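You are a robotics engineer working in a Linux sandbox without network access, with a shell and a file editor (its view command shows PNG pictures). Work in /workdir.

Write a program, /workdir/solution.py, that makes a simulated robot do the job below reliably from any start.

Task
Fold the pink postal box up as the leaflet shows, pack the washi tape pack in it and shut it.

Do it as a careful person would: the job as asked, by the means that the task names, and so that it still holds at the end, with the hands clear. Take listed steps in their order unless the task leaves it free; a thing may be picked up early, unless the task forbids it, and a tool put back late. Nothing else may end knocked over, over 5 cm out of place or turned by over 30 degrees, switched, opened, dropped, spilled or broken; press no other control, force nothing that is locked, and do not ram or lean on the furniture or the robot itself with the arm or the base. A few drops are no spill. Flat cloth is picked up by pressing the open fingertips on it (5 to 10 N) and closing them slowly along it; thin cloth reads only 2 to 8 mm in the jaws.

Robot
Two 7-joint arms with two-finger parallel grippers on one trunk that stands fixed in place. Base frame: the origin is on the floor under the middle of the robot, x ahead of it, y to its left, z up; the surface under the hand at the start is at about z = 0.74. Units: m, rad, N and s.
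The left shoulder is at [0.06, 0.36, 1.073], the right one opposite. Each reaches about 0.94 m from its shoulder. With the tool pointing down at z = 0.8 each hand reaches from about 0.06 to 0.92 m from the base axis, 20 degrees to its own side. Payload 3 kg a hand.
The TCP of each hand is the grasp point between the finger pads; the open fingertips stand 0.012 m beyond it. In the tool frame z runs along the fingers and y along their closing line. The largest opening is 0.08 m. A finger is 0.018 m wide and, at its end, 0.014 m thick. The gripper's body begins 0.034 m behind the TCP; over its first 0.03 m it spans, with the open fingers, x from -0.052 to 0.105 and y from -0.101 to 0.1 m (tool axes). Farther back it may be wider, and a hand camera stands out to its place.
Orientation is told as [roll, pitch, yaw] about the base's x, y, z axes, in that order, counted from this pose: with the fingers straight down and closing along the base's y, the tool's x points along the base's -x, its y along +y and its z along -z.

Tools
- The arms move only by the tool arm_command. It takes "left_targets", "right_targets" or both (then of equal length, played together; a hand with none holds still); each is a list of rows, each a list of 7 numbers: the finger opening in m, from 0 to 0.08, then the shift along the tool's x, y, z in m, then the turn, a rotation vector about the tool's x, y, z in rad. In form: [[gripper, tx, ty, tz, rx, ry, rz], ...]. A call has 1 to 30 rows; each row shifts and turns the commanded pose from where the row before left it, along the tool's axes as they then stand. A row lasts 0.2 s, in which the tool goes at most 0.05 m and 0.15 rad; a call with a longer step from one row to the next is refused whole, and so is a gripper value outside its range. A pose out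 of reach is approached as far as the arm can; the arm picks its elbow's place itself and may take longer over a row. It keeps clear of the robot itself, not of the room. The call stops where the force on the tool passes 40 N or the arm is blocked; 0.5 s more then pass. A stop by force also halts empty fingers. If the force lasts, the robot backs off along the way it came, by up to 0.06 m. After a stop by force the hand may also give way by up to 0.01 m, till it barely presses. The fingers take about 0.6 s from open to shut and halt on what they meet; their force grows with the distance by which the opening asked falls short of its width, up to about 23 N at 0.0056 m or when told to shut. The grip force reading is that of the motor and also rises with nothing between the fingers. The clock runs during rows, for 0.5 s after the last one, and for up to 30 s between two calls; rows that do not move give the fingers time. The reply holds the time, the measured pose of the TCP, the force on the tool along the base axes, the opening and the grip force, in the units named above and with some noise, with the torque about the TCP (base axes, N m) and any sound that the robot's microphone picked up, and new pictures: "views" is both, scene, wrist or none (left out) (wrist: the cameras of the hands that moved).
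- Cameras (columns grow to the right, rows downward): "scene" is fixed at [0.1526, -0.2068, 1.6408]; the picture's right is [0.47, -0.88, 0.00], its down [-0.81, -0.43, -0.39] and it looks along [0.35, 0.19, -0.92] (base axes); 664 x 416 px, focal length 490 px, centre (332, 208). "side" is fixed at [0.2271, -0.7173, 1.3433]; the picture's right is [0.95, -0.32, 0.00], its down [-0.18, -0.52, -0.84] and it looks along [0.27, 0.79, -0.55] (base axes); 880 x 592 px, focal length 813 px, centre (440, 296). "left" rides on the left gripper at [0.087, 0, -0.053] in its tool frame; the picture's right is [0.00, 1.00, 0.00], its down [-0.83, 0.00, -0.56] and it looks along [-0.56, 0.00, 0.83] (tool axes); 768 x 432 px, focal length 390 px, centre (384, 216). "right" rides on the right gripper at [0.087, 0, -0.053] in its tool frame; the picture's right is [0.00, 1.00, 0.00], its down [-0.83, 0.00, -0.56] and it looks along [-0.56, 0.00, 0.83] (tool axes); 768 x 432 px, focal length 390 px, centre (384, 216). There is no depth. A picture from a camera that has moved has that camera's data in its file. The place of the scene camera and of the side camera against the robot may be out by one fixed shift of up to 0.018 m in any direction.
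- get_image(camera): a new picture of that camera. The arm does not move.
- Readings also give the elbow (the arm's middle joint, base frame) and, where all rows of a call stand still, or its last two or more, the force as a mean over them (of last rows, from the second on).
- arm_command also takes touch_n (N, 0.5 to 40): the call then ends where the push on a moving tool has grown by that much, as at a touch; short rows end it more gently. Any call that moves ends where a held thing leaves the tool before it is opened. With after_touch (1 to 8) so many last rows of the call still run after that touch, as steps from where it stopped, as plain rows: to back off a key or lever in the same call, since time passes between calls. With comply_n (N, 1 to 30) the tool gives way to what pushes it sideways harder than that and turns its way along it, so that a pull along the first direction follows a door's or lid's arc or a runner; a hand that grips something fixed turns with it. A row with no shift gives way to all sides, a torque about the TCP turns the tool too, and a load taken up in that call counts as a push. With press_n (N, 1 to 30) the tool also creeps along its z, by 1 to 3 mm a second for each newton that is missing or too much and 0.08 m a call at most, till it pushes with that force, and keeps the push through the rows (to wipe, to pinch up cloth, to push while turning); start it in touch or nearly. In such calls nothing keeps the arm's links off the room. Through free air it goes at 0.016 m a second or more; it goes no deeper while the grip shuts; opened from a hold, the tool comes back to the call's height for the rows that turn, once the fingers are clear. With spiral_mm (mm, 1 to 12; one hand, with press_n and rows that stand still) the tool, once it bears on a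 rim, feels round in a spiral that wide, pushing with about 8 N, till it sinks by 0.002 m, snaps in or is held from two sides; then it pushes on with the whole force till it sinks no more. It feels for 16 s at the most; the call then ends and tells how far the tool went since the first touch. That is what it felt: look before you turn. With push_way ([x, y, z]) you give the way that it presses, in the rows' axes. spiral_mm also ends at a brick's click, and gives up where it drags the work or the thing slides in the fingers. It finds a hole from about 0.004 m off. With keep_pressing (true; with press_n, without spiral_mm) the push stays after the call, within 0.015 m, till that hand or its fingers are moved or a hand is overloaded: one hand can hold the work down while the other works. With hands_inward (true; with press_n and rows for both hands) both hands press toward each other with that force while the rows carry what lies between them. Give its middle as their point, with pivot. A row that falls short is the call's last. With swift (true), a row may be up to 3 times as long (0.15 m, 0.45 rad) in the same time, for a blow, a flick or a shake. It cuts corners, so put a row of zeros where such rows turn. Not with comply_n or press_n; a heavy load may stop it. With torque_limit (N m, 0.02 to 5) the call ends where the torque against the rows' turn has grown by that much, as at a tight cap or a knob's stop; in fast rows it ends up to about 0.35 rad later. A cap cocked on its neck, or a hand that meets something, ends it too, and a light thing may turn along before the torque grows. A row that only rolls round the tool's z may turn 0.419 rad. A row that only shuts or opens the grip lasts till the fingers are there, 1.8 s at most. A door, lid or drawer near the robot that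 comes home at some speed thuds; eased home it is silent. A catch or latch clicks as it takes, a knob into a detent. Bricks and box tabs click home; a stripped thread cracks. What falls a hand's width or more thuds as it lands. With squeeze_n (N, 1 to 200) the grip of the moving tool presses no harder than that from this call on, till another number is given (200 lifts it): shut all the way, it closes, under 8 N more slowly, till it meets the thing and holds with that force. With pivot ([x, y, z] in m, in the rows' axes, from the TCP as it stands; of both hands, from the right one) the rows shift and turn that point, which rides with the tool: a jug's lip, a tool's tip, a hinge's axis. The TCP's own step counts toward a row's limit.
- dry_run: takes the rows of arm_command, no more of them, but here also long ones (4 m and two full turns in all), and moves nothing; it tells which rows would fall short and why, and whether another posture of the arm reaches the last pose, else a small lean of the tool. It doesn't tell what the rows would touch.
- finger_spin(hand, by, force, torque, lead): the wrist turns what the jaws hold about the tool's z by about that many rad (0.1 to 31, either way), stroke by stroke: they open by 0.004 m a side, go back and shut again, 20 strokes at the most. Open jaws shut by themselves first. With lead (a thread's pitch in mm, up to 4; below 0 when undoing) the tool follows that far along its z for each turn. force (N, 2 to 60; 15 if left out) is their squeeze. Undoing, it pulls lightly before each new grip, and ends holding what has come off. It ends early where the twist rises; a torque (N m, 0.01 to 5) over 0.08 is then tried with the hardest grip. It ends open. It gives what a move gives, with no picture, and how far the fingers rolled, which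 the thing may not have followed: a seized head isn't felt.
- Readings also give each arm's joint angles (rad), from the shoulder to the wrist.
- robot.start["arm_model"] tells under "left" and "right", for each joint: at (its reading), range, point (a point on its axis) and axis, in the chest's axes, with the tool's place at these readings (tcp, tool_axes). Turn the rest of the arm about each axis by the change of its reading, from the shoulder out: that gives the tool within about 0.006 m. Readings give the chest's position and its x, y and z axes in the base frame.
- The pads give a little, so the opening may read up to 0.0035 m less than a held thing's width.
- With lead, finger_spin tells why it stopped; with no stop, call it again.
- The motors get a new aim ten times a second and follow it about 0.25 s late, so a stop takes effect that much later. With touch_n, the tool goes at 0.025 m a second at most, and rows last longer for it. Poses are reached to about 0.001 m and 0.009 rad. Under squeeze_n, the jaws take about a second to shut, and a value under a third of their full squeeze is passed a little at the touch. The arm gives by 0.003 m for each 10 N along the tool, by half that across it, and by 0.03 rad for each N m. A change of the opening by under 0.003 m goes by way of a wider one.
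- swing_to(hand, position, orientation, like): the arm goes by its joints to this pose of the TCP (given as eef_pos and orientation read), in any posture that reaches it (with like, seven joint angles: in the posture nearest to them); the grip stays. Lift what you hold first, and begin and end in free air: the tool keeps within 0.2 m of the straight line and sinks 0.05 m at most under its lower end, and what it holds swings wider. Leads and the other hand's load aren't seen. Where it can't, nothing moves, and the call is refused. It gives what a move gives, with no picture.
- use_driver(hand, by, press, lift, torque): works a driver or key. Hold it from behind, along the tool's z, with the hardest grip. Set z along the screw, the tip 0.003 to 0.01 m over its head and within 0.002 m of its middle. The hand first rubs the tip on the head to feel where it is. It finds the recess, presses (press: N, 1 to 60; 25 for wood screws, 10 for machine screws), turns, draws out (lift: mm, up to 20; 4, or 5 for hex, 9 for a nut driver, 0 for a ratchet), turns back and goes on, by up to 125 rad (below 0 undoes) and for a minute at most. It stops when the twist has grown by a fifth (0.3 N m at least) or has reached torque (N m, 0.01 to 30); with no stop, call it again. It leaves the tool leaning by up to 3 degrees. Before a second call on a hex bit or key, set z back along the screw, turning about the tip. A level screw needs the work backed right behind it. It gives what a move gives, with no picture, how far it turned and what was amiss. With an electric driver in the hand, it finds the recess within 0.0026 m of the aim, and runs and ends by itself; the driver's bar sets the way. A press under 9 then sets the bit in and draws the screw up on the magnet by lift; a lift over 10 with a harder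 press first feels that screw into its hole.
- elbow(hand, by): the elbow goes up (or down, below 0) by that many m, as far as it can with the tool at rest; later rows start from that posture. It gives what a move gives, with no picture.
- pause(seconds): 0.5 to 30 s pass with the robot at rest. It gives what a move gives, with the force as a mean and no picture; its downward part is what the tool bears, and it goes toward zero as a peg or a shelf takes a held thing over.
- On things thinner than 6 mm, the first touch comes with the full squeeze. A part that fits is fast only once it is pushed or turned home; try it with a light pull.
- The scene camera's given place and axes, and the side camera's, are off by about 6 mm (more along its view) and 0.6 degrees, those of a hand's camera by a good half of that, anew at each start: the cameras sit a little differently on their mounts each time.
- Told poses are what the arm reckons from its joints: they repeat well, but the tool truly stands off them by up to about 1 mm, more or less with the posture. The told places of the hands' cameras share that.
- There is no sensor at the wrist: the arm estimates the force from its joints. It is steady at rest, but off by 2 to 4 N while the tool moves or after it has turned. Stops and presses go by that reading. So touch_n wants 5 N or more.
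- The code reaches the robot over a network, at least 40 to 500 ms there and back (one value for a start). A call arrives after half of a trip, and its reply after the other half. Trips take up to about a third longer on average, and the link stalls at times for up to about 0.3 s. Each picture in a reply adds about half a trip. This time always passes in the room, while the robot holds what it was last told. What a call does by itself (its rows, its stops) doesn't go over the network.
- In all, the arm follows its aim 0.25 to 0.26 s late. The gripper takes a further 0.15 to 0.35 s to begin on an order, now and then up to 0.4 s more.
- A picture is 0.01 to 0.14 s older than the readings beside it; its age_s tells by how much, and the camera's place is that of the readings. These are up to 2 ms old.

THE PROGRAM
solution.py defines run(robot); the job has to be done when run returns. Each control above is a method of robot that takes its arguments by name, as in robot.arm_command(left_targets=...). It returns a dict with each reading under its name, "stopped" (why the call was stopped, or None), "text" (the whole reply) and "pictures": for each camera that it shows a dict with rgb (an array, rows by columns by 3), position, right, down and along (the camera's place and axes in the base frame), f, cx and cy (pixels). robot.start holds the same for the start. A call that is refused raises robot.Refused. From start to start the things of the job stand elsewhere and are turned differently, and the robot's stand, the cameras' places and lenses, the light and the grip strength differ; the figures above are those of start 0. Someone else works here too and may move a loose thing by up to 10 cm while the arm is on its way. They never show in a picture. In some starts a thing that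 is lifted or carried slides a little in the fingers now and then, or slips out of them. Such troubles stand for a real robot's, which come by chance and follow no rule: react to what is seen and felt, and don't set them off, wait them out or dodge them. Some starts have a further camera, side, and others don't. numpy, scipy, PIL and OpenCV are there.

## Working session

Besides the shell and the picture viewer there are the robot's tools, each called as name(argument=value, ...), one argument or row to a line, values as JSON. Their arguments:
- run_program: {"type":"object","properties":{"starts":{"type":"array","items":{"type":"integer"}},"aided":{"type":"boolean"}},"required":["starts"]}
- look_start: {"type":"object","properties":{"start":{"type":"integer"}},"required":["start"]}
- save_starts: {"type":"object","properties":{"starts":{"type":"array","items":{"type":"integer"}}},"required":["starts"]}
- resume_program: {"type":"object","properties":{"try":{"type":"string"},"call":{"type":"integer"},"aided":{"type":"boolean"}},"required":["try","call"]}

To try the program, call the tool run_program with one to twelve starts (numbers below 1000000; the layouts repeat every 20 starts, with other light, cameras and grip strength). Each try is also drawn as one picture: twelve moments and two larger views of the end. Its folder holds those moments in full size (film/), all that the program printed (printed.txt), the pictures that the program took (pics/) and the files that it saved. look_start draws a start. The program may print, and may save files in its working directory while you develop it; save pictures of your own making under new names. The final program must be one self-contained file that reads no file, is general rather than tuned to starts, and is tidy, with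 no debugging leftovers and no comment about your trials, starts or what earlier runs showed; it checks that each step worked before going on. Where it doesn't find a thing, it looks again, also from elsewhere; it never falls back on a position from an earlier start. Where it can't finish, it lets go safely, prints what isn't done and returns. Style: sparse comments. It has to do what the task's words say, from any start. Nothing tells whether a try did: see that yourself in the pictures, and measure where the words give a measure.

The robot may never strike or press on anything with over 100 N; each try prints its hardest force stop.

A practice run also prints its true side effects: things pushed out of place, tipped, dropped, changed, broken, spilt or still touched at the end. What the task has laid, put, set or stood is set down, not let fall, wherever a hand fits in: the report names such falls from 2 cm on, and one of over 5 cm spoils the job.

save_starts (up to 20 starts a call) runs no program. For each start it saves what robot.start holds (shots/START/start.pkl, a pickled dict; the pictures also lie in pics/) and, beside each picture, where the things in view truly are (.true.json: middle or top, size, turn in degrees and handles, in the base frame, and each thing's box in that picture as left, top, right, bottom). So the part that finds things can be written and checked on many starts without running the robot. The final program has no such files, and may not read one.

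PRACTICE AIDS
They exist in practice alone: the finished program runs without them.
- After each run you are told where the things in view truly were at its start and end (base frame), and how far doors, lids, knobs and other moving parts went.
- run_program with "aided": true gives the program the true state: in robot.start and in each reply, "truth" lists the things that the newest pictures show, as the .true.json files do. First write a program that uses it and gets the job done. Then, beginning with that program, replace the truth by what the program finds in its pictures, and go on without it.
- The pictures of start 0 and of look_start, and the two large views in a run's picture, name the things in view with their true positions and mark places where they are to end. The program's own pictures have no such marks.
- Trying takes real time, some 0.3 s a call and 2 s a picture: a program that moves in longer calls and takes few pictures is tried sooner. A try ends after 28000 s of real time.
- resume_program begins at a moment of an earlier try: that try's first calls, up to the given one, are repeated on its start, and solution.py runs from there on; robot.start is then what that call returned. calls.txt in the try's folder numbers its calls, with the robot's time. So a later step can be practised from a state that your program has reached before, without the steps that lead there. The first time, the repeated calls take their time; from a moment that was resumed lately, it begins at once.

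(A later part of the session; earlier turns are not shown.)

```bash
cd /workdir && wc -l src/*.py && cat src/d_job.py
```

```text
  142 src/a_geo.py
  204 src/b_arms.py
  328 src/c_eyes.py
   30 src/c_stub.py
  560 src/d_job.py
 1264 total
# The job

def flap(name, slope, along):
    """A frame on the crease of a wing or the tuck flap, x along the flat flap, for a lid at that slope."""
    lid = folded(back=84, lid=slope - 84)['lid']
    if name == 'tuck':
        return lid @ shift(along, 206, 1) @ turn(Z, 90)
    return lid @ shift(82.5 * SIDE[name], 101.4 + along, 1) @ turn(Z, 90 - 90 * SIDE[name])


def hook(crease, length, angle, s, slack=0):
    """One pad under the flap's edge and the other fingertip on its face."""
    lean = 35 - .35 * angle
    gap = (15 * cos(lean + angle) + 1.8) / sin(lean + angle)
    edge = length * cos(angle), 0, length * sin(angle)
    return crease @ tool(edge, -90 * s, lean, 0, (0, s * (.9 - gap / 2), -15)), gap + slack


def poke(crease, angle, s, radius=31):
    """The outer fingertip behind the raised flap."""
    spot = radius * cos(angle) + sin(angle), 0, radius * sin(angle) - cos(angle)
    return crease @ tool(spot, -90 * s, np.interp(angle, [80, 120], [10, 0]), 0, (0, -9 * s, 0)), 18


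def on_edge(h, u, v=-53.5, lean=22):
    """A pinch on the front wall from above, leaning toward the hand's own side."""
    return tool((u * SIDE[h], v, 28), 90 - 90 * SIDE[h], lean, 90 - 90 * SIDE[h])


class Job(Eyes):
    def __init__(self, robot):
        super().__init__(robot)
        self.holder = self.grasp = self.resting = None

    def work(self):
        def fold(name, do, low, **aims):
            crease = next(iter(aims))
            return f'folding the {name}', do, lambda: low < self.angles[crease] < 125, aims

        def ear(h, end):
            return fold(f'{h} {end} ear in', lambda: self.fold_ear(h, end), 68, **{f'{h} {end} ear': 87})

        def side(h):
            aims = {f'{h} {part}': 90 for part in ('wall', 'rim', 'lining')} | {'back': 84}
            return f'locking the {h} side wall', lambda: self.fold_side(h), lambda: h in self.locked, aims

        def wing(h):
            return fold(f'{h} lid wing', lambda: self.fold_wing(h), 76, **{f'{h} wing': 95, 'lid': -70})

        steps = [
            ('finding the box and the pack', self.survey, lambda: self.pack is not None, {}),
            ('moving the pack aside', self.clear_pack, self.pack_is_aside, {}),
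            fold('front wall', self.fold_front, 72, front=88),
            fold('back wall', self.fold_back, 68, back=82, lid=-60),
            ear(R, 'back'), ear(R, 'front'), ear(L, 'back'), ear(L, 'front'), side(L), side(R), wing(R), wing(L),
            ('packing the washi tape', self.pack_tape, self.pack_is_in, {}),
            fold('tuck flap and the lid up', self.raise_lid, -35, lid=-4, tuck=60, back=89),
            ('shutting the lid', self.shut_lid, lambda: self.slope() > 177, {'lid': 90, 'tuck': 90, 'back': 90}),
        ]
        for number, step in enumerate(steps):
            if not self.attempt(*step):
                raise Unfinished(', '.join(name for name, *_ in steps[number:]))

    def attempt(self, name, do, done, aims):
        """Does a step and checks it; after trouble, lets go and looks before trying again."""
        troubles = 0
        for _ in range(10):
            try:
                if troubles:
                    self.withdraw()
                else:
                    do()
                if troubles or aims:
                    self.review(aims, aside=(0, 0, 30, -25)[troubles % 4])
                if done():
                    return True
                print(f'{name}: not done yet')
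                troubles = 0
            except Trouble as trouble:
                print(f'{name}: {trouble}')
                troubles += 1
        return False

    def review(self, aims, aside):
        hands = [h for h in SIDE if h != self.holder]
        self.view(*hands, aside=aside, low='tuck' in aims and not aside)
        if self.edge is not None:
            self.look(*hands, **aims)

    def slope(self):
        return self.angles['back'] + self.angles['lid']

    # Holding the box

    def spot(self, x, nearest, farthest, yaw=-90, inset=275):
        """A place for the box: near x, within those distances of the table's edge, and clear of its end."""
        y = min(-40, self.end - inset)
        return lying(np.clip(x, self.edge + nearest, self.edge + farthest), y, yaw)

    def offered(self, h, place, wrist):
        """The place, turned toward this hand until its wrist gets to that point of the box's frame."""
        for angle in range(0, 48, 3):
            turned = place @ turn(Z, -angle * SIDE[h])
            if norm((put(turned, (*wrist, 0)) - self.chains[h].points[0])[:2]) < 775:
                break
        return turned

    def hover(self, h, pose):
        """Goes to a pose over the box and looks, until the box is where the hand expects it."""
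        for _ in range(4):
            self.swing(h, pose)
            expected = self.aimed(h)
            self.look(L, R)
            if norm((self.aimed(h) - expected)[:3, 3]) < 15:
                return
        raise Trouble("the box doesn't stay where it is")

    def hold(self, h, grasp, place):
        """Holds the box by a wall at that place, with the other hand looking on."""
        if self.holder != h or not np.allclose(grasp, self.grasp):
            self.release()
            self.view(OTHER[h])
            self.hover(h, up(130) @ grasp)
            self.fly(h, (up(60) @ grasp, 40), up(30) @ grasp, grasp, step=25)
            self.seize(h, .8, 10)
            self.holder, self.grasp, self.resting = h, grasp, self.box @ grasp
        self.carry(place)
        self.view(OTHER[h])
        self.look(OTHER[h])
        if norm((self.aimed(h) - grasp)[:3, 3]) > 12:
            raise Trouble('the box has slid in the fingers')

    def carry(self, place):
        h, way = self.holder, inv(self.box) @ place
        if not near(self.box, place, 12):
            grasp = self.aimed(h)
            self.go(h, up(4) @ grasp, way @ up(4) @ grasp, way @ grasp, step=20, swivel=.08)
            self.box, self.resting = place, place @ grasp

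    def release(self):
        h, self.holder = self.holder, None
        if h:
            self.grip(h, 30)
            self.rise(h)

    def withdraw(self):
        """Sets down what is held, lets go and takes both hands up."""
        self.held.clear()
        for h in sorted(SIDE, key=lambda hand: hand == self.holder):
            self.resync(h)
            here = self.aimed(h)
            if h == self.holder:
                if here[2, 3] > 34:
                    self.go(h, inv(self.box) @ self.resting, step=15, touch_n=15)
                self.release()
                continue
            if self.opening[h] == 0 and self.width(h) > 30:
                self.go(h, up(10 - here[2, 3]) @ here, step=5, touch_n=10)
            if self.width(h) > .5:
                self.grip(h, max(self.opening[h], self.width(h) + 12))
            if here[2, 3] < 190:
                with suppress(OutOfReach):
                    self.fly(h, self.aimed(h) @ up(-50), step=15)
                self.rise(h, max(45, 200 - self.aimed(h)[2, 3]))

    # The pack

    def lift_pack(self):
        """Takes the pack across its middle with the left hand; returns that grasp."""
        def grasp():
            return inv(self.box) @ tool(self.pack[:3, 3] + 10 * Z, wrap(yaw_of(self.pack) - 105, 180) + 105)

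        self.grip(L, 75)
        self.swing(L, up(150) @ grasp())
        before = self.pack
        self.find_pack()
        if norm((self.pack - before)[:3, 3]) > 15 or norm((self.aimed(L) - grasp())[:2, 3]) > 40:
            raise Trouble('the pack has moved')
        self.fly(L, up(40) @ grasp(), up(16) @ grasp(), step=30)
        self.fly(L, grasp(), step=2, touch_n=12)
        if self.reply['stopped']:
            raise Trouble('a fingertip has landed on something')
        self.seize(L, 36, 50)
        self.check_pack()
        return grasp()

    def check_pack(self):
        middle = frame(put(self.box, self.aimed(L)[:3, 3] - 10 * Z))
        pack = spot_pack(self.snap(L), middle, 20, .15)
        if pack is None or norm((pack - middle)[:3, 3]) > 13:
            raise Trouble("the pack isn't held by its middle")

    def set_pack(self, pose):
        self.go(L, pose, step=4)
        self.grip(L, 52)
        self.fly(L, up(150) @ pose)
        self.find_pack()

    def siding(self):
        y = self.end - 52
        return min(self.edge + 340, 60 + np.sqrt(775 ** 2 - (360 - y) ** 2)), y

    def pack_is_aside(self):
        return norm(self.pack[:2, 3] - self.siding()) < 20 and abs(wrap(yaw_of(self.pack), 180)) < 20

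    def clear_pack(self):
        self.find_pack()
        if self.pack_is_aside():
            return
        if not self.holder:
            self.park(R)
        grasp = self.lift_pack()
        goal = inv(self.box) @ tool((*self.siding(), TABLE + 9.5), 180)
        self.fly(L, up(14) @ grasp, up(14) @ goal, step=25)
        self.set_pack(goal)

    def pack_is_in(self):
        corners = put(inv(self.box) @ self.pack, [(u, v, 0) for u in (-62, 62) for v in (-22, 22)])
        return (np.abs(corners[:, :2]) < (88, 56)).all()

    def pack_tape(self):
        self.find_pack()
        place = self.spot(430, 105, 190, -90, max(275, self.end - self.pack[1, 3] + 225))
        if self.holder or not near(self.box, place, 25):
            self.hold(R, on_edge(R, 55), place)
        self.release()
        self.view(R)
        grasp = self.lift_pack()
        goal = tool((0, -1, 12), 180)
        self.fly(L, up(14) @ grasp, shift(-200, 0, 12) @ goal, step=25)
        self.look(R)
        self.check_pack()
        self.fly(L, up(52) @ self.aimed(L), up(60) @ goal, up(8) @ goal, step=25)
        self.set_pack(goal)

    # The flat blank

    def slide(self, goal):
        """Cages the flat blank between two fingertips in opposite corners and slides it toward the goal."""
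        def pin(h, box, corner, z, slack=6):
            camera = -160 * SIDE[h]
            c, s = abs(cos(camera - yaw_of(box))), abs(sin(camera - yaw_of(box)))
            spot = put(box, (*corner * (137 + slack + 8.6 * c + 13 * s, 52 + slack + 8.6 * s + 13 * c), z))
            x, y, _ = spot - self.chains[h].points[0]
            lean = (np.clip(np.hypot(x, y), 305, 785) - np.hypot(x, y)) / 3.8
            return inv(self.box) @ tool(spot + abs(lean) / 4 * Z, camera, lean, atan(y, x))

        def stage(t, angle):
            middle = put(self.box, 30 * Y) + (put(goal, 30 * Y) - put(self.box, 30 * Y)) * min(1, 1.5 * t)
            return lying(*middle[:2], yaw_of(self.box) + angle * t) @ shift(0, -30)

        wanted, distance, choices = wrap(yaw_of(goal) - yaw_of(self.box)), norm((goal - self.box)[:3, 3]), []
        for corner in np.array([(-1, 1), (-1, -1), (1, 1), (1, -1)]):
            bearing = wrap(yaw_of(self.box) + atan(*corner[::-1] * (67, 152)) - 90)
            if abs(bearing) < 85:
                angle, lean = np.clip(bearing + wanted, -85, 85) - bearing, 0
                for t in np.linspace(0, 1, 11):
                    axes = [pin(h, stage(t, angle), -SIDE[h] * corner, 0)[:3, 2] for h in SIDE]
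                    lean = max(lean, *[atan(norm(axis[:2]), -axis[2]) for axis in axes])
                    gain = t * (abs(angle) + distance / 4 + 10) - .1 * corner.prod() * wanted
                    choices += [(gain - lean / 2 - 20 * max(0, lean - 8), angle, t, corner)] * int(t > .15)
        _, angle, end, corner = max(choices, key=lambda choice: choice[0])
        corners = {L: corner, R: -corner}
        for h in SIDE:
            self.grip(h, 0)
        self.swing(R, pin(R, self.box, corners[R], 140))
        self.hover(L, pin(L, self.box, corners[L], 140))
        self.play({h: [pin(h, self.box, corners[h], z) for z in (30, 4)] for h in SIDE}, step=25, free=SIDE)
        level = {h: self.feel(h) + .8 for h in SIDE}
        if max(level.values()) > 2.3:
            raise Trouble('a fingertip has landed on the card')
        height = dict(level)
        legs = int(np.ceil(end * (1.5 * distance + 3 * abs(angle)) / 45))
        for leg in range(legs + 1):
            stages = [stage(end * max(0, leg - part) / legs, angle) for part in (.67, .33, 0)]
            self.play({h: [pin(h, box, corners[h], height[h], 2) for box in stages] for h in SIDE}, step=8, free=SIDE)
            for h in SIDE:
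                height[h] = level[h] + np.clip(.6 * (self.aimed(h) - self.actual(h))[2, 3], -.6, .6)
        self.box = stage(end, angle)
        for h in SIDE:
            self.rise(h)

    def feel(self, h, height=4):
        """How much higher than thought the table is under the hand."""
        above = self.aimed(h)
        if self.aim[h][0, 3] < self.edge + 5:
            return .3
        self.go(h, up(-height - 1.5) @ above, step=.4, touch_n=7)
        level = max(-1.2, height + (self.actual(h) - above)[2, 3])
        self.fly(h, above)
        return level

    def bring_to_edge(self):
        """Slides the blank until its front wall overhangs the table, so that a finger gets under it."""
        for _ in range(7):
            self.view(L, R)
            self.look(L, R)
            goal = self.spot(0, 76, 76)
            overhang = self.edge - put(self.box, (-40, -101.4, 0))[0]
            askew = abs(wrap(yaw_of(self.box) + 90))
            if 15 < overhang - askew / 2 < 35 and askew < 10 and abs((self.box - goal)[1, 3]) < 40:
                return
            try:
                self.slide(goal if askew < 55 else self.spot(490, 70, 145, inset=310))
            except Trouble as trouble:
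                print(f'sliding the blank: {trouble}')
                self.withdraw()
            self.clear_pack()
        raise Trouble("the blank doesn't come to the table's edge")

    # Folding: every crease is taken well past square, as the card springs back

    def fold_front(self):
        def finger(angle, radius):
            toe = -40, -53.5 - radius * cos(angle), .7 + radius * sin(angle)
            return tool(toe, 90, np.interp(angle, [0, 60], [25, 30]), -90, 8.7 * X)

        if self.angles['front'] < 20:
            self.bring_to_edge()
        thumb = tool((17, 38, 2), -90, 38, 90, -8.7 * X)
        self.grip(R, 80)
        self.hover(R, up(130) @ thumb)
        self.fly(R, up(25) @ thumb, up(3) @ thumb)
        self.press(R, 16, 5, push_way=(-self.aim[R][2, :3]).tolist(), keep_pressing=True)
        self.look(L)
        if norm((self.aimed(R) - thumb)[:3, 3]) > 10:
            raise Trouble('the blank has moved')
        start = finger(-10 if self.angles['front'] < 20 else 12, 54)
        self.grip(L, 30)
        self.swing(L, shift(-90, 0, 150) @ start)
        self.fly(L, up(50) @ start, shift(0, -4, 16) @ start, start, step=20)
        if self.angles['front'] < 20:
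            self.go(L, *[finger(*at) for at in ((-10, 45), (-5, 42.5), (3, 40.5), (13, 39.5))], step=3)
        self.go(L, *[finger(angle, 38) for angle in (*range(22, 143, 10), 147, 147, 147)], step=8)
        self.wait(10)
        self.fly(L, *[finger(angle, 38) for angle in range(132, 50, -15)], shift(-10, -10, 50) @ finger(57, 38),
                 self.within_reach(L, shift(-130, 0, 110) @ finger(57, 38)))
        self.rise(R)

    def fold_back(self):
        """The left hand lifts the blank by its front wall; the right takes a wing and pleats the back wall up."""
        def fork(p, slope, outward, dip, gap):
            return frame(p) @ turn(X, slope) @ turn(Z, -outward) @ turn(X, dip - 90) @ tool(
                (0, 0, 0), 0, at=(0, 1 - gap / 2, 0))

        def wing(height, slope, back=0, lid=0):
            return put(up(height) @ turn(X, slope, FRONT_CREASE) @ folded(back=back, lid=lid)['lid'], (102, 166, 1))

        def pleat(backs, most=90, **options):
            ways = {L: [], R: []}
            for back in backs:
                height = np.interp(back, [20, 60], [20, 0])
                slope = np.interp(back, [4, 10, 40, 65], [18, 17, 7, 0])
                lid = min(most, np.interp(back, [4, 10, 20, 40, 65, 90, 110, 160], [6, 22, 28, 28, 8, -28, -55, -117]))
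                ways[L].append(up(height) @ turn(X, np.interp(back, [60, 110], [0, 12]), FRONT_CREASE) @ grasp)
                ways[R].append(fork(wing(height, slope, back, lid), slope + back + lid, 25, 0, 2))
            self.play(ways, **options)

        def stage(t):
            """The blank's height and slope and the angles of its back wall and lid, as the fork comes up."""
            back, lid = self.angles['back'], self.angles['lid']
            if back < 8:
                return (1 - t) * np.array([110, -21.4, 0, 0]) + t * np.array([20, 18, 4, 6])
            more = max(45 - back, 8)
            return np.array([20 * t, 0, back + more * t, lid + max(0, 35 - back - more - lid) * t])

        def holding(t):
            return up(stage(t)[0]) @ turn(X, stage(0)[1] / 2 * (1 - t), FRONT_CREASE) @ grasp

        def lifting(t, gap=70):
            u, v, z = wing(*stage(t))
            slope = max(-15, stage(t)[1:].sum())
            return fork((u, v, max(12, z - 18 * (1 - t))), slope, 90 - 65 * t, 54 * (1 - t), gap), gap

        self.hold(L, on_edge(L, -18, lean=11), self.offered(R, self.spot(370, 80, 140, -92), (195, 345)))
        grasp, under = self.aimed(L), lifting(0)[0]
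        self.swing(R, shift(38, 0, 170 - under[2, 3]) @ under)
        self.play({L: [holding(0)], R: [(shift(38, 0, 47) @ under, 70)]}, free=[R])
        self.go(R, shift(33) @ under, shift(6) @ under, step=10)
        parts = np.linspace(0, 1, 13)[1:]
        self.play({L: [holding(t) for t in parts], R: [lifting(t) for t in parts]})
        self.go(R, *[lifting(1, gap) for gap in (55, 40, 25, 12, 5)], step=8)
        self.seize(R, .6, 5)
        reached = stage(1)[2]
        upright = max(60, reached)
        pleat([back for back in (7, *range(10, 60, 10)) if back > reached] + [upright], touch_n=20)
        if self.reply['stopped']:
            # The base has touched down early, so the wall has slid in the fingers.
            grasp = up((self.aimed(L) - grasp)[2, 3]) @ grasp
        pleat([*np.linspace(upright, 110, 6)[1:], *np.linspace(120, 158, 6)])
        self.wait(30)
        pleat(np.linspace(150, 90, 7), -55)
        self.go(L, grasp)
        self.grip(R, 50)
        self.fly(R, shift(60) @ self.aimed(R), shift(60, 0, 80) @ self.aimed(R))

    def hold_for(self, h, inset=350, wrist=(0, 0)):
        """The other hand holds the box where this one has room to work on its side."""
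        yaw, inset = (-90, inset) if h == L else (-70, 275)
        self.hold(OTHER[h], on_edge(OTHER[h], 55), self.offered(h, self.spot(430, 105, 190, yaw, inset), wrist))
        if h == L and not self.locked:
            self.clear_pack()

    def fold_ear(self, h, end):
        s, e = SIDE[h], 1 if end == 'back' else -1

        def finger(angle, off=0):
            normal = np.array([s * sin(angle), e * cos(angle), 0])
            lean = s * (27 - angle / 30), 5 + 3 * normal[1] if e > 0 else 6 * normal[1]
            radius = np.interp(angle, [0, 90], [41, 33]) + off / 2
            spot = np.array([s * (88.4 + radius * cos(angle)), e * (54 - radius * sin(angle)), 14 + angle / 50])
            spot += normal * (np.abs(normal) @ (12, 8.6, 0) + 1 + off)
            camera = -90 + s * (e > 0) * np.interp(angle, [60, 150], [18, 0])
            return tool(spot, camera, norm(lean), atan(*lean[::-1]))

        self.hold_for(h)
        start = finger(0, 19 + 6 * e)
        self.swing(h, up(90) @ start @ up(-70))
        self.fly(h, (start @ up(-70), 0))
        self.go(h, start, *[finger(angle) for angle in (*range(0, 90, 15), *np.linspace(90, 152, 6))])
        self.wait(3)
        self.fly(h, *[finger(angle) for angle in np.linspace(132, 60, 5)], finger(60) @ up(-70),
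                 up(70) @ finger(60) @ up(-70))

    def fold_side(self, h):
        s, holder = SIDE[h], OTHER[h]

        def finger(u, z, lean, gap=0, depth=13):
            return tool((s * u, -15, z), -90, lean, 90 - 90 * s, (0, s * (gap / 2 + depth), 0)), gap

        def behind(u, z, lean, gap):
            """The open fingers astride the wall, placed by the outer one's pad."""
            return finger(u, z, lean, gap, -gap)

        def under(roll):
            u, z = 279 * cos(roll) - 188, 279 * sin(roll)
            return finger(u + np.sqrt(reach ** 2 - (level - z) ** 2) - 7.5, 26, 32)

        def rolled(roll):
            return turn(Y, -s * roll, (-188 * s, 0, 0)) @ grasp

        self.hold_for(h)
        grasp, creased = self.aimed(holder), self.angles[f'{h} rim'] + self.angles[f'{h} lining'] > 50
        reach, level = (51, 38) if creased else (97, 54)
        self.swing(h, finger(215, 170, 33)[0])
        # Tilting the box lets the finger under the wall, which then rides up on it.
        self.play({holder: [rolled(8)], h: [finger(215, 70, 33)]}, free=[h])
        self.go(h, finger(205, 24, 32), finger(82 + reach, 24, 32), step=12)
        self.play({holder: [rolled(roll) for roll in range(7, -1, -1)], h: [under(roll) for roll in range(7, -1, -1)]})
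        if creased:
            self.go(h, finger(108, 36, 34), finger(94, 41, 38), finger(93, 55, 38), step=5)
            self.go(h, *[behind(107, 43, 38, 20)] * 3, *[behind(103, 40, 32, 42)] * 2, step=4)
        else:
            self.go(h, *[finger(83.2 + 97 * cos(a), 97 * sin(a) - 28, 32) for a in range(38, 75, 6)])
            self.go(h, finger(103, 71, 29), finger(97, 77, 25), finger(91, 82, 21))
            self.go(h, *[finger(88 - 40 * sin(a), 52 + 34 * cos(a), 20 - a / 10) for a in range(10, 61, 10)])
            self.go(h, *[finger(62, z, 13, gap, 0) for z, gap in ((66, 10), (65, 25), (65, 40), *[(64, 54)] * 3)])
            self.go(h, behind(111, 41, 22, 54), behind(102, 41, 26, 46), step=4)
        # The wall is upright before its lining goes down, or the lining would drag the ears inward and jam.
        self.go(h, *[behind(*stop) for stop in (*[(93, 41, 30, 38)] * 3, (93, 41, 20, 35), (93, 41, 12, 32),
                                                (94, 30, 6, 32), (94.5, 19, 0, 32), (94.5, 12, 0, 32))], step=4.5)
        heard = self.go(h, *[behind(92.5, 12, 0, gap) for gap in (28, 23, 18, 13, 7.3, 7.3, 7.3)])
        for u, gap in ((85, 7.6), (85.8, 6), (84.2, 7.6), (86.6, 6), (85, 9), (86, 3)):
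            if 'click' not in heard:
                heard += self.go(h, finger(u, 7, 0, gap, 0))
                heard += self.go(h, *[finger(u, -6, 0, gap, 0)] * 8, step=.7, touch_n=36)
        self.go(h, finger(85, 9, 0, 7.6, 0))
        self.grip(h, 20)
        self.fly(h, finger(78, 62, 0, 20, 0), finger(140, 160, 5, 20, 0))
        if 'click' in heard:
            self.locked.add(h)

    def fold_wing(self, h):
        def crease(angle=0, low=85, high=130):
            return flap(h, np.interp(angle, [low, high], [12, -19]), 60)

        s = SIDE[h]
        self.hold_for(h, 270, (45 * s, 200))
        start, opening = hook(crease(), 44, 0, s, 40)
        self.swing(h, up(110) @ start)
        self.fly(h, (up(70) @ start, opening))
        self.go(h, start, *[hook(crease(), 39.5, 0, s, slack) for slack in (40, 25, 12, 4)], step=20)
        self.go(h, *[hook(crease(), 39.5, angle, s) for angle in np.linspace(0, 66, 8)])
        self.go(h, *[poke(crease(angle), angle, s, 19 + angle / 10) for angle in np.linspace(80, 110, 4)])
        self.go(h, *[poke(crease(angle), angle, s) for angle in np.linspace(120, 162, 6)])
        self.wait(5)
        self.go(h, *[poke(crease(angle, 105, 140), angle, s) for angle in np.linspace(150, 80, 6)])
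        self.fly(h, up(60) @ self.aimed(h), shift(40 * s, 0, 100) @ self.aimed(h))

    def raise_lid(self):
        """Takes the tuck flap, squares the back wall through the lid, folds the flap and pulls the lid upright."""
        def by_flap(slope, tuck, push=5):
            edge = 26 * cos(tuck), 0, 26 * sin(tuck)
            return shift(0, -push) @ flap('tuck', slope, -45) @ tool(edge, 90, 90 - tuck)

        def scoop(slope, radius=130, gap=64):
            return tool((-45, 57 + radius * cos(slope), 49 + radius * sin(slope)), 180, 30, 90, (0, gap / 2, 0)), gap

        place = self.offered(L, self.spot(400, 110, 135, -75, 205), (-45, 330))
        self.hold(R, tool((88.3, -33, 32), -90, 20, -90), place)
        self.swing(L, up(110) @ scoop(3, 160)[0])
        self.fly(L, (up(70) @ scoop(3, 160)[0], 64), scoop(3, 160))
        self.go(L, scoop(4, 145), scoop(6), scoop(15), scoop(25), scoop(35, gap=40), scoop(45, gap=24),
                (by_flap(50, 10, 0), 12), step=15)
        self.seize(L, .6, 5)
        self.go(L, *[by_flap(50 - 30 * t, 10 + 70 * t, 0) for t in np.linspace(0, 1, 7)])
        self.go(L, by_flap(20, 80, 16), by_flap(20, 80, 16), step=4)
        self.go(L, *[by_flap(20, tuck) for tuck in np.linspace(85, 122, 6)])
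        self.wait(2)
        self.go(L, *[by_flap(slope, 142 - slope) for slope in np.linspace(26, 106, 11)])
        self.wait(8)
        self.go(L, *[by_flap(slope, 142 - slope) for slope in (99, 92, 86)])
        self.grip(L, 30)
        self.fly(L, self.aimed(L) @ up(-30), shift(-100, 0, 20) @ self.aimed(L) @ up(-40))
        self.release()

    def shut_lid(self):
        def astride(slope, tuck=132, radius=22):
            """One fingertip on the tuck flap and the other as far down the lid."""
            spot = put(folded(back=90, lid=slope - 90, tuck=tuck)['tuck'], (0, 206 + radius, 0))
            gap = radius * sin(tuck) / cos(24) + np.interp(tuck, [60, 100], [20, 1.6])
            return tool(spot, 0, slope - 114, -90, (0, gap / 2, 0)) @ flip, gap

        def on_lid(slope, lean, gap):
            spot = put(folded(back=90, lid=slope - 90)['lid'], (0, 184, 0))
            return tool(spot, 0, lean, -90, (0, -gap / 2, 0)) @ flip, gap

        h = L if norm(put(self.box, 215 * Y)[:2] - self.chains[L].points[0, :2]) < 790 else R
        flip = turn(Z, 180 * (h == L))
        slope, tuck = self.slope(), self.angles['tuck']
        if slope < 158:
            start = astride(slope, tuck - 25, 27)
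            self.rise(h, 135)
            self.hover(h, up(110) @ start[0])
            self.fly(h, start)
            self.go(h, *[astride(slope + 4 * t, tuck + (132 - tuck) * t, 27 - 5 * t) for t in np.linspace(0, 1, 7)])
            # Held past square, the flap comes down behind the front wall, and its spring then keeps the lid shut.
            self.go(h, *[up(np.interp(angle, [92, 115, 135, 155], [0, 3, 3, 0])) @ astride(angle)[0]
                         for angle in (*np.linspace(slope + 8, 155, 10), 159, 163)])
            self.go(h, *[on_lid(*stop) for stop in ((163, 42, 22), (163, 35, 26), (164, 28, 31), (165, 21, 40),
                                                    (167, 13, 52), (170, 6, 56), (175, 3, 56), (180, 3, 56))])
        else:
            self.hover(h, up(130) @ on_lid(slope, 3, 56)[0])
            self.fly(h, on_lid(slope - 8, 3, 56))
            self.go(h, on_lid(181, 3, 56), step=4)
        self.wait(5 if slope < 158 else 30)
        self.fly(h, up(10) @ self.aimed(h), up(130) @ self.aimed(h))


def run(robot):
    job = Job(robot)
    try:
        job.work()
        print('The box is folded, packed and shut.')
    except Unfinished as rest:
        try:
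            job.withdraw()
        except Trouble as trouble:
            print(f'letting go: {trouble}')
        print(f'Not done: {rest}.')
```

```bash
cd /workdir && cat src/a_geo.py src/b_arms.py
```

```text
"""Folds the pink postal box, packs the washi tape pack in it and shuts it.

Lengths are in mm and angles in degrees. The box's frame lies under the middle of its base,
with u along the front wall, v toward the lid and z up. A hand's pose is that of the point
between its fingertips.
"""
import re
from contextlib import suppress
from itertools import product

import cv2
import numpy as np
from numpy.linalg import inv, norm
from scipy.spatial.transform import Rotation

L, R = 'left', 'right'
OTHER = {L: R, R: L}
SIDE = {L: -1, R: 1}
X, Y, Z = np.eye(3)
TABLE = 740


class Trouble(Exception):
    """A step went wrong in a way that another attempt may mend."""


class OutOfReach(Trouble):
    """A hand stopped short of its pose."""


class Unfinished(Exception):
    """A step stays undone."""


# Geometry

def cos(a):
    return np.cos(np.radians(a))


def sin(a):
    return np.sin(np.radians(a))


def atan(y, x):
    return np.degrees(np.arctan2(y, x))


def wrap(a, period=360):
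    return (a + period / 2) % period - period / 2


def frame(p=(0, 0, 0), axes=np.eye(3)):
    m = np.eye(4)
    m[:3, :3], m[:3, 3] = axes, p
    return m


def shift(x=0, y=0, z=0):
    return frame((x, y, z))


def up(z):
    return shift(z=z)


def spin(vector):
    return cv2.Rodrigues(np.array(vector, float))[0]


def rotvec(m):
    return Rotation.from_matrix(m[:3, :3]).as_rotvec()


def turn(axis, angle, about=(0, 0, 0)):
    axes = spin(np.multiply(axis, np.radians(angle)))
    return frame(about - axes @ about, axes)


def put(m, points):
    return np.asarray(points, float) @ m[:3, :3].T + m[:3, 3]


def lying(x, y, yaw):
    return shift(x, y, TABLE) @ turn(Z, yaw)


def yaw_of(m):
    return atan(m[1, 0], m[0, 0])


def near(a, b, distance, angle=4):
    return norm((a - b)[:3, 3]) < distance and np.degrees(norm(rotvec(inv(a) @ b))) < angle


def tool(p, camera, lean=0, toward=0, at=(0, 0, 0)):
    """A hand pointing down with its point `at` on p; `camera` and `toward` are azimuths."""
    axes = turn((-sin(toward), cos(toward), 0), lean) @ turn(Z, camera) @ np.diag([1., -1, -1, 1])
    return frame(p) @ axes @ frame(np.negative(at))


TCP = up(-12.2)
DOWN = np.diag([-1., 1, -1])
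FRONT_CREASE = (0, -53.5, 1)


def blank():
    """Each panel's parent, a point on its crease, the crease's axis and the panel's outline."""
    def mirrored(half):
        return half + [(-u, v) for u, v in half[::-1]]

    panels = {
        'base': (None, None, None, mirrored([(90.7, -53.5), (90.7, 53.5)])),
        'front': ('base', FRONT_CREASE, -X, mirrored([(88.4, -101.4), (88.4, -53.5)])),
        'back': ('base', (0, 53.5, 1), X, mirrored([(88.4, 53.5), (88.4, 101.4)])),
        'lid': ('back', (0, 101.4, 1), X, mirrored([(82.5, 101.4), (82.5, 206)])),
        'tuck': ('lid', (0, 206, 1), X, mirrored([(78.3, 206), (78.3, 230), (72, 242), (58, 248)])),
    }
    for side, s in SIDE.items():
        for name, parent, outline in (
                ('front ear', 'front', [(88.4, -56), (88.4, -99.5), (113, -98), (138, -83), (138, -56)]),
                ('back ear', 'back', [(88.4, 56), (138, 56), (138, 83), (113, 98), (88.4, 99.5)]),
                ('wall', 'base', [(90.7, -53.5), (138.8, -53.5), (138.8, 53.5), (90.7, 53.5)]),
                ('rim', f'{side} wall', [(138.8, -52), (143.6, -52), (143.6, 52), (138.8, 52)]),
                ('lining', f'{side} rim', [(143.6, -51), (190, -48), (190, 48), (143.6, 51)]),
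                ('wing', 'lid', [(82.5, 103), (96, 109), (110, 124), (122.5, 148), (122.5, 187.5), (82.5, 201)])):
            crease = (s * outline[0][0], 0, 1)
            panels[f'{side} {name}'] = (parent, crease, -s * Y, [(s * u, v) for u, v in outline][::s])
    return panels


PANELS = blank()


def folded(**angles):
    """Where the creases' angles take each panel from its place in the flat blank."""
    frames = {}
    for name, (parent, at, axis, _) in PANELS.items():
        frames[name] = frames[parent] @ turn(axis, angles.get(name, 0), at) if parent else np.eye(4)
    return frames


# Arms

class Chain:
    """One arm's joints."""

    def __init__(self, model, chest):
        self.zero = np.array(model['at'])
        self.limits = np.transpose(model['range'])
        self.points = put(chest, np.multiply(model['point'], 1000))
        axes = np.array(model['axis']) @ chest[:3, :3].T
        self.axes = axes / norm(axes, axis=1)[:, None]
        tool_axes = Rotation.from_matrix(np.transpose(model['tool_axes'])).as_matrix()
        self.tcp = chest @ frame(np.multiply(model['tcp'], 1000), tool_axes)

    def forward(self, q):
        m, points, axes = np.eye(4), [], []
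        for point, axis, angle in zip(self.points, self.axes, np.degrees(q - self.zero)):
            points.append(put(m, point))
            axes.append(m[:3, :3] @ axis)
            m = m @ turn(axis, angle, point)
        return m @ self.tcp, np.array(points), np.array(axes)

    def posture(self, goal):
        """Joint angles that reach the goal with the elbow a little outward, or None."""
        outward = np.sign(self.points[0, 1]) * np.cross(Z, put(goal, (0, 0, -210)) - self.points[0])
        outward /= norm(outward)
        for roll in (-.8, -2.8, 1.2):
            q = np.array([-.5, .3, 1., 2.3, -.4, .9, roll])
            for weight in [.1] * 60 + [0] * 20:
                m, p, a = self.forward(q)
                miss = np.r_[goal[:3, 3] - m[:3, 3], 300 * rotvec(goal @ inv(m)),
                             weight * (110 - outward @ (p[3] - p[0]))]
                if np.abs(miss).max() < .3:
                    return q
                elbow = np.cross(a, p[3] - p) @ outward * (np.arange(7) < 3)
                slope = np.c_[np.cross(a, m[:3, 3] - p), 300 * a, weight * elbow]
                step = np.linalg.solve(slope @ slope.T + 30 * np.eye(7), slope @ miss)
                q = np.clip(q + np.clip(step, -.3, .3), self.limits[0] + .05, self.limits[1] - .05)
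        return None


class Arms:
    """Moves the hands through poses that are given in the box's frame."""

    NOISE = np.diag([.6] * 3 + [.004] * 3) ** 2

    def __init__(self, robot):
        self.robot = robot
        self.reply = start = robot.start
        chest = frame(np.multiply(start['chest position'], 1000),
                      Rotation.from_matrix(np.transpose(start['chest axes'])).as_matrix())
        self.chains = {h: Chain(start['arm_model'][h], chest) for h in SIDE}
        self.box = lying(0, 0, 0)
        self.aim, self.doubt, self.held = {}, {}, {}
        self.opening = {h: min(80, self.width(h)) for h in SIDE}
        for h in SIDE:
            self.resync(h)

    def width(self, h):
        return self.reply[f'{h}_grip_width'] * 1000

    def reading(self, h):
        axes = Rotation.from_euler('xyz', self.reply[f'{h}_orientation']).as_matrix() @ DOWN
        return frame(np.multiply(self.reply[f'{h}_eef_pos'], 1000), axes)

    def aimed(self, h):
        return inv(self.box) @ self.aim[h] @ inv(TCP)

    def actual(self, h):
        return inv(self.box) @ self.reading(h) @ inv(TCP)

    def resync(self, h, slack=0):
        self.aim[h] = self.reading(h)
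        self.doubt[h] = self.NOISE + np.diag([slack ** 2] * 3 + [0] * 3)

    def track(self, h, moved, free):
        """Rows count from the commanded pose, which isn't told: estimate it from free-air readings."""
        lever = np.eye(6)
        lever[:3, 3:] = np.cross(moved, np.eye(3))
        self.doubt[h] = doubt = lever @ self.doubt[h] @ lever.T + self.NOISE / 100
        if free:
            aim, seen = self.aim[h], self.reading(h)
            miss = np.r_[seen[:3, 3] - aim[:3, 3], rotvec(seen @ inv(aim))]
            trust = inv(doubt + self.NOISE)
            if miss @ trust @ miss > 40:
                return self.resync(h)
            step = doubt @ trust @ miss
            self.aim[h] = frame(aim[:3, 3] + step[:3], spin(step[3:]) @ aim[:3, :3])
            self.doubt[h] = doubt - doubt @ trust @ doubt

    def call(self, control, **arguments):
        try:
            self.reply = getattr(self.robot, control)(**arguments)
        except self.robot.Refused as refusal:
            raise Trouble(str(refusal))
        return self.reply['text']

    def check_grips(self):
        for h, least in self.held.items():
            if self.width(h) < least:
                raise Trouble(f'the {h} hand has lost its grip')

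    def subdivide(self, ways, step, swivel):
        paths = {h: [(self.aim[h], self.opening[h])] for h in ways}
        for stops in zip(*ways.values()):
            legs = {}
            for h, stop in zip(ways, stops):
                start, opening = paths[h][-1]
                pose, opening = stop if isinstance(stop, tuple) else (stop, opening)
                leg = inv(start) @ self.box @ pose @ TCP
                legs[h] = (start, leg[:3, 3], rotvec(leg), opening)
            count = int(np.ceil(max(max(1, norm(d) / step, norm(r) / swivel) for _, d, r, _ in legs.values())))
            for h, (start, d, r, opening) in legs.items():
                paths[h] += [(start @ frame(d * t, spin(r * t)), opening) for t in np.arange(1, count + 1) / count]
        return {h: path[1:] for h, path in paths.items()}

    def play(self, ways, step=40, swivel=.14, free=(), **options):
        """Takes each hand through its poses, or pairs of pose and opening; returns what was told."""
        paths, told = self.subdivide(ways, step, swivel), ''
        while any(paths.values()):
            rows, before, done = {}, dict(self.aim), 30
            for h, path in paths.items():
                for pose, opening in path[:done]:
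                    leg = inv(self.aim[h]) @ pose
                    row = np.r_[np.clip(opening, 0, 80) / 1000, leg[:3, 3] / 1000, rotvec(leg)]
                    rows.setdefault(f'{h}_targets', []).append(row.tolist())
                    self.aim[h], self.opening[h] = pose, opening
            text = self.call('arm_command', **rows, **options)
            told += text
            if self.reply['stopped'] or 'out of reach' in text:
                for h in SIDE if 'limit' in text else ways:
                    self.resync(h)
                if 'touch_n' in options:
                    break
                if not self.reply['stopped']:
                    raise OutOfReach('a pose is out of reach')
                if 'left the tool' not in text:
                    raise Trouble(self.reply['stopped'])
                # A flap that leaves the fingers ends a call too.
                row = re.search(r'stopped in row (\d+)', text)
                done = max(1, int(row[1]) - 1) if row else done
            else:
                for h in ways:
                    if 'press_n' in options:
                        self.resync(h, 10)
                    self.track(h, (self.aim[h] - before[h])[:3, 3], h in free)
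            self.check_grips()
            paths = {h: path[done:] for h, path in paths.items()}
        return told

    def go(self, h, *stops, **options):
        return self.play({h: stops}, **options)

    def fly(self, h, *stops, **options):
        """Like go, for a move that ends in free air."""
        return self.go(h, *stops, free=[h], **options)

    def grip(self, h, opening):
        self.held.pop(h, None)
        self.go(h, (self.aimed(h), opening))

    def seize(self, h, least, most):
        self.grip(h, 0)
        if not least < self.width(h) < most:
            raise Trouble(f'the {h} hand has missed its grip')
        self.held[h] = least

    def press(self, h, force, rows=10, opening=None, **options):
        stop = self.aimed(h), self.opening[h] if opening is None else opening
        return self.go(h, *[stop] * rows, press_n=force, **options)

    def wait(self, seconds):
        self.call('pause', seconds=seconds)
        self.check_grips()

    def within_reach(self, h, pose, nearest=310):
        """The pose, moved along the table so that its wrist is neither too near its shoulder nor too far."""
        way = (put(pose, -220 * Z) - put(inv(self.box), self.chains[h].points[0])) * (1, 1, 0)
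        return frame(way * (np.clip(norm(way), nearest, 795) / norm(way) - 1)) @ pose

    def rise(self, h, height=130):
        here = self.aimed(h)
        with suppress(OutOfReach):
            self.fly(h, up(45) @ here, self.within_reach(h, up(height) @ here))

    def swing(self, h, pose):
        pose = self.within_reach(h, pose)
        goal = self.box @ pose @ TCP
        posture = self.chains[h].posture(goal)
        if posture is None:
            return self.fly(h, pose)
        try:
            self.call('swing_to', hand=h, position=(goal[:3, 3] / 1000).tolist(), like=posture.tolist(),
                      orientation=Rotation.from_matrix(goal[:3, :3] @ DOWN).as_euler('xyz').tolist())
        except Trouble:
            return self.fly(h, pose)
        self.resync(h)
        if self.reply['stopped']:
            raise Trouble(self.reply['stopped'])

    def park(self, h):
        self.swing(h, inv(self.box) @ tool((430, -400 * SIDE[h], TABLE + 220), -135 * SIDE[h]))
```

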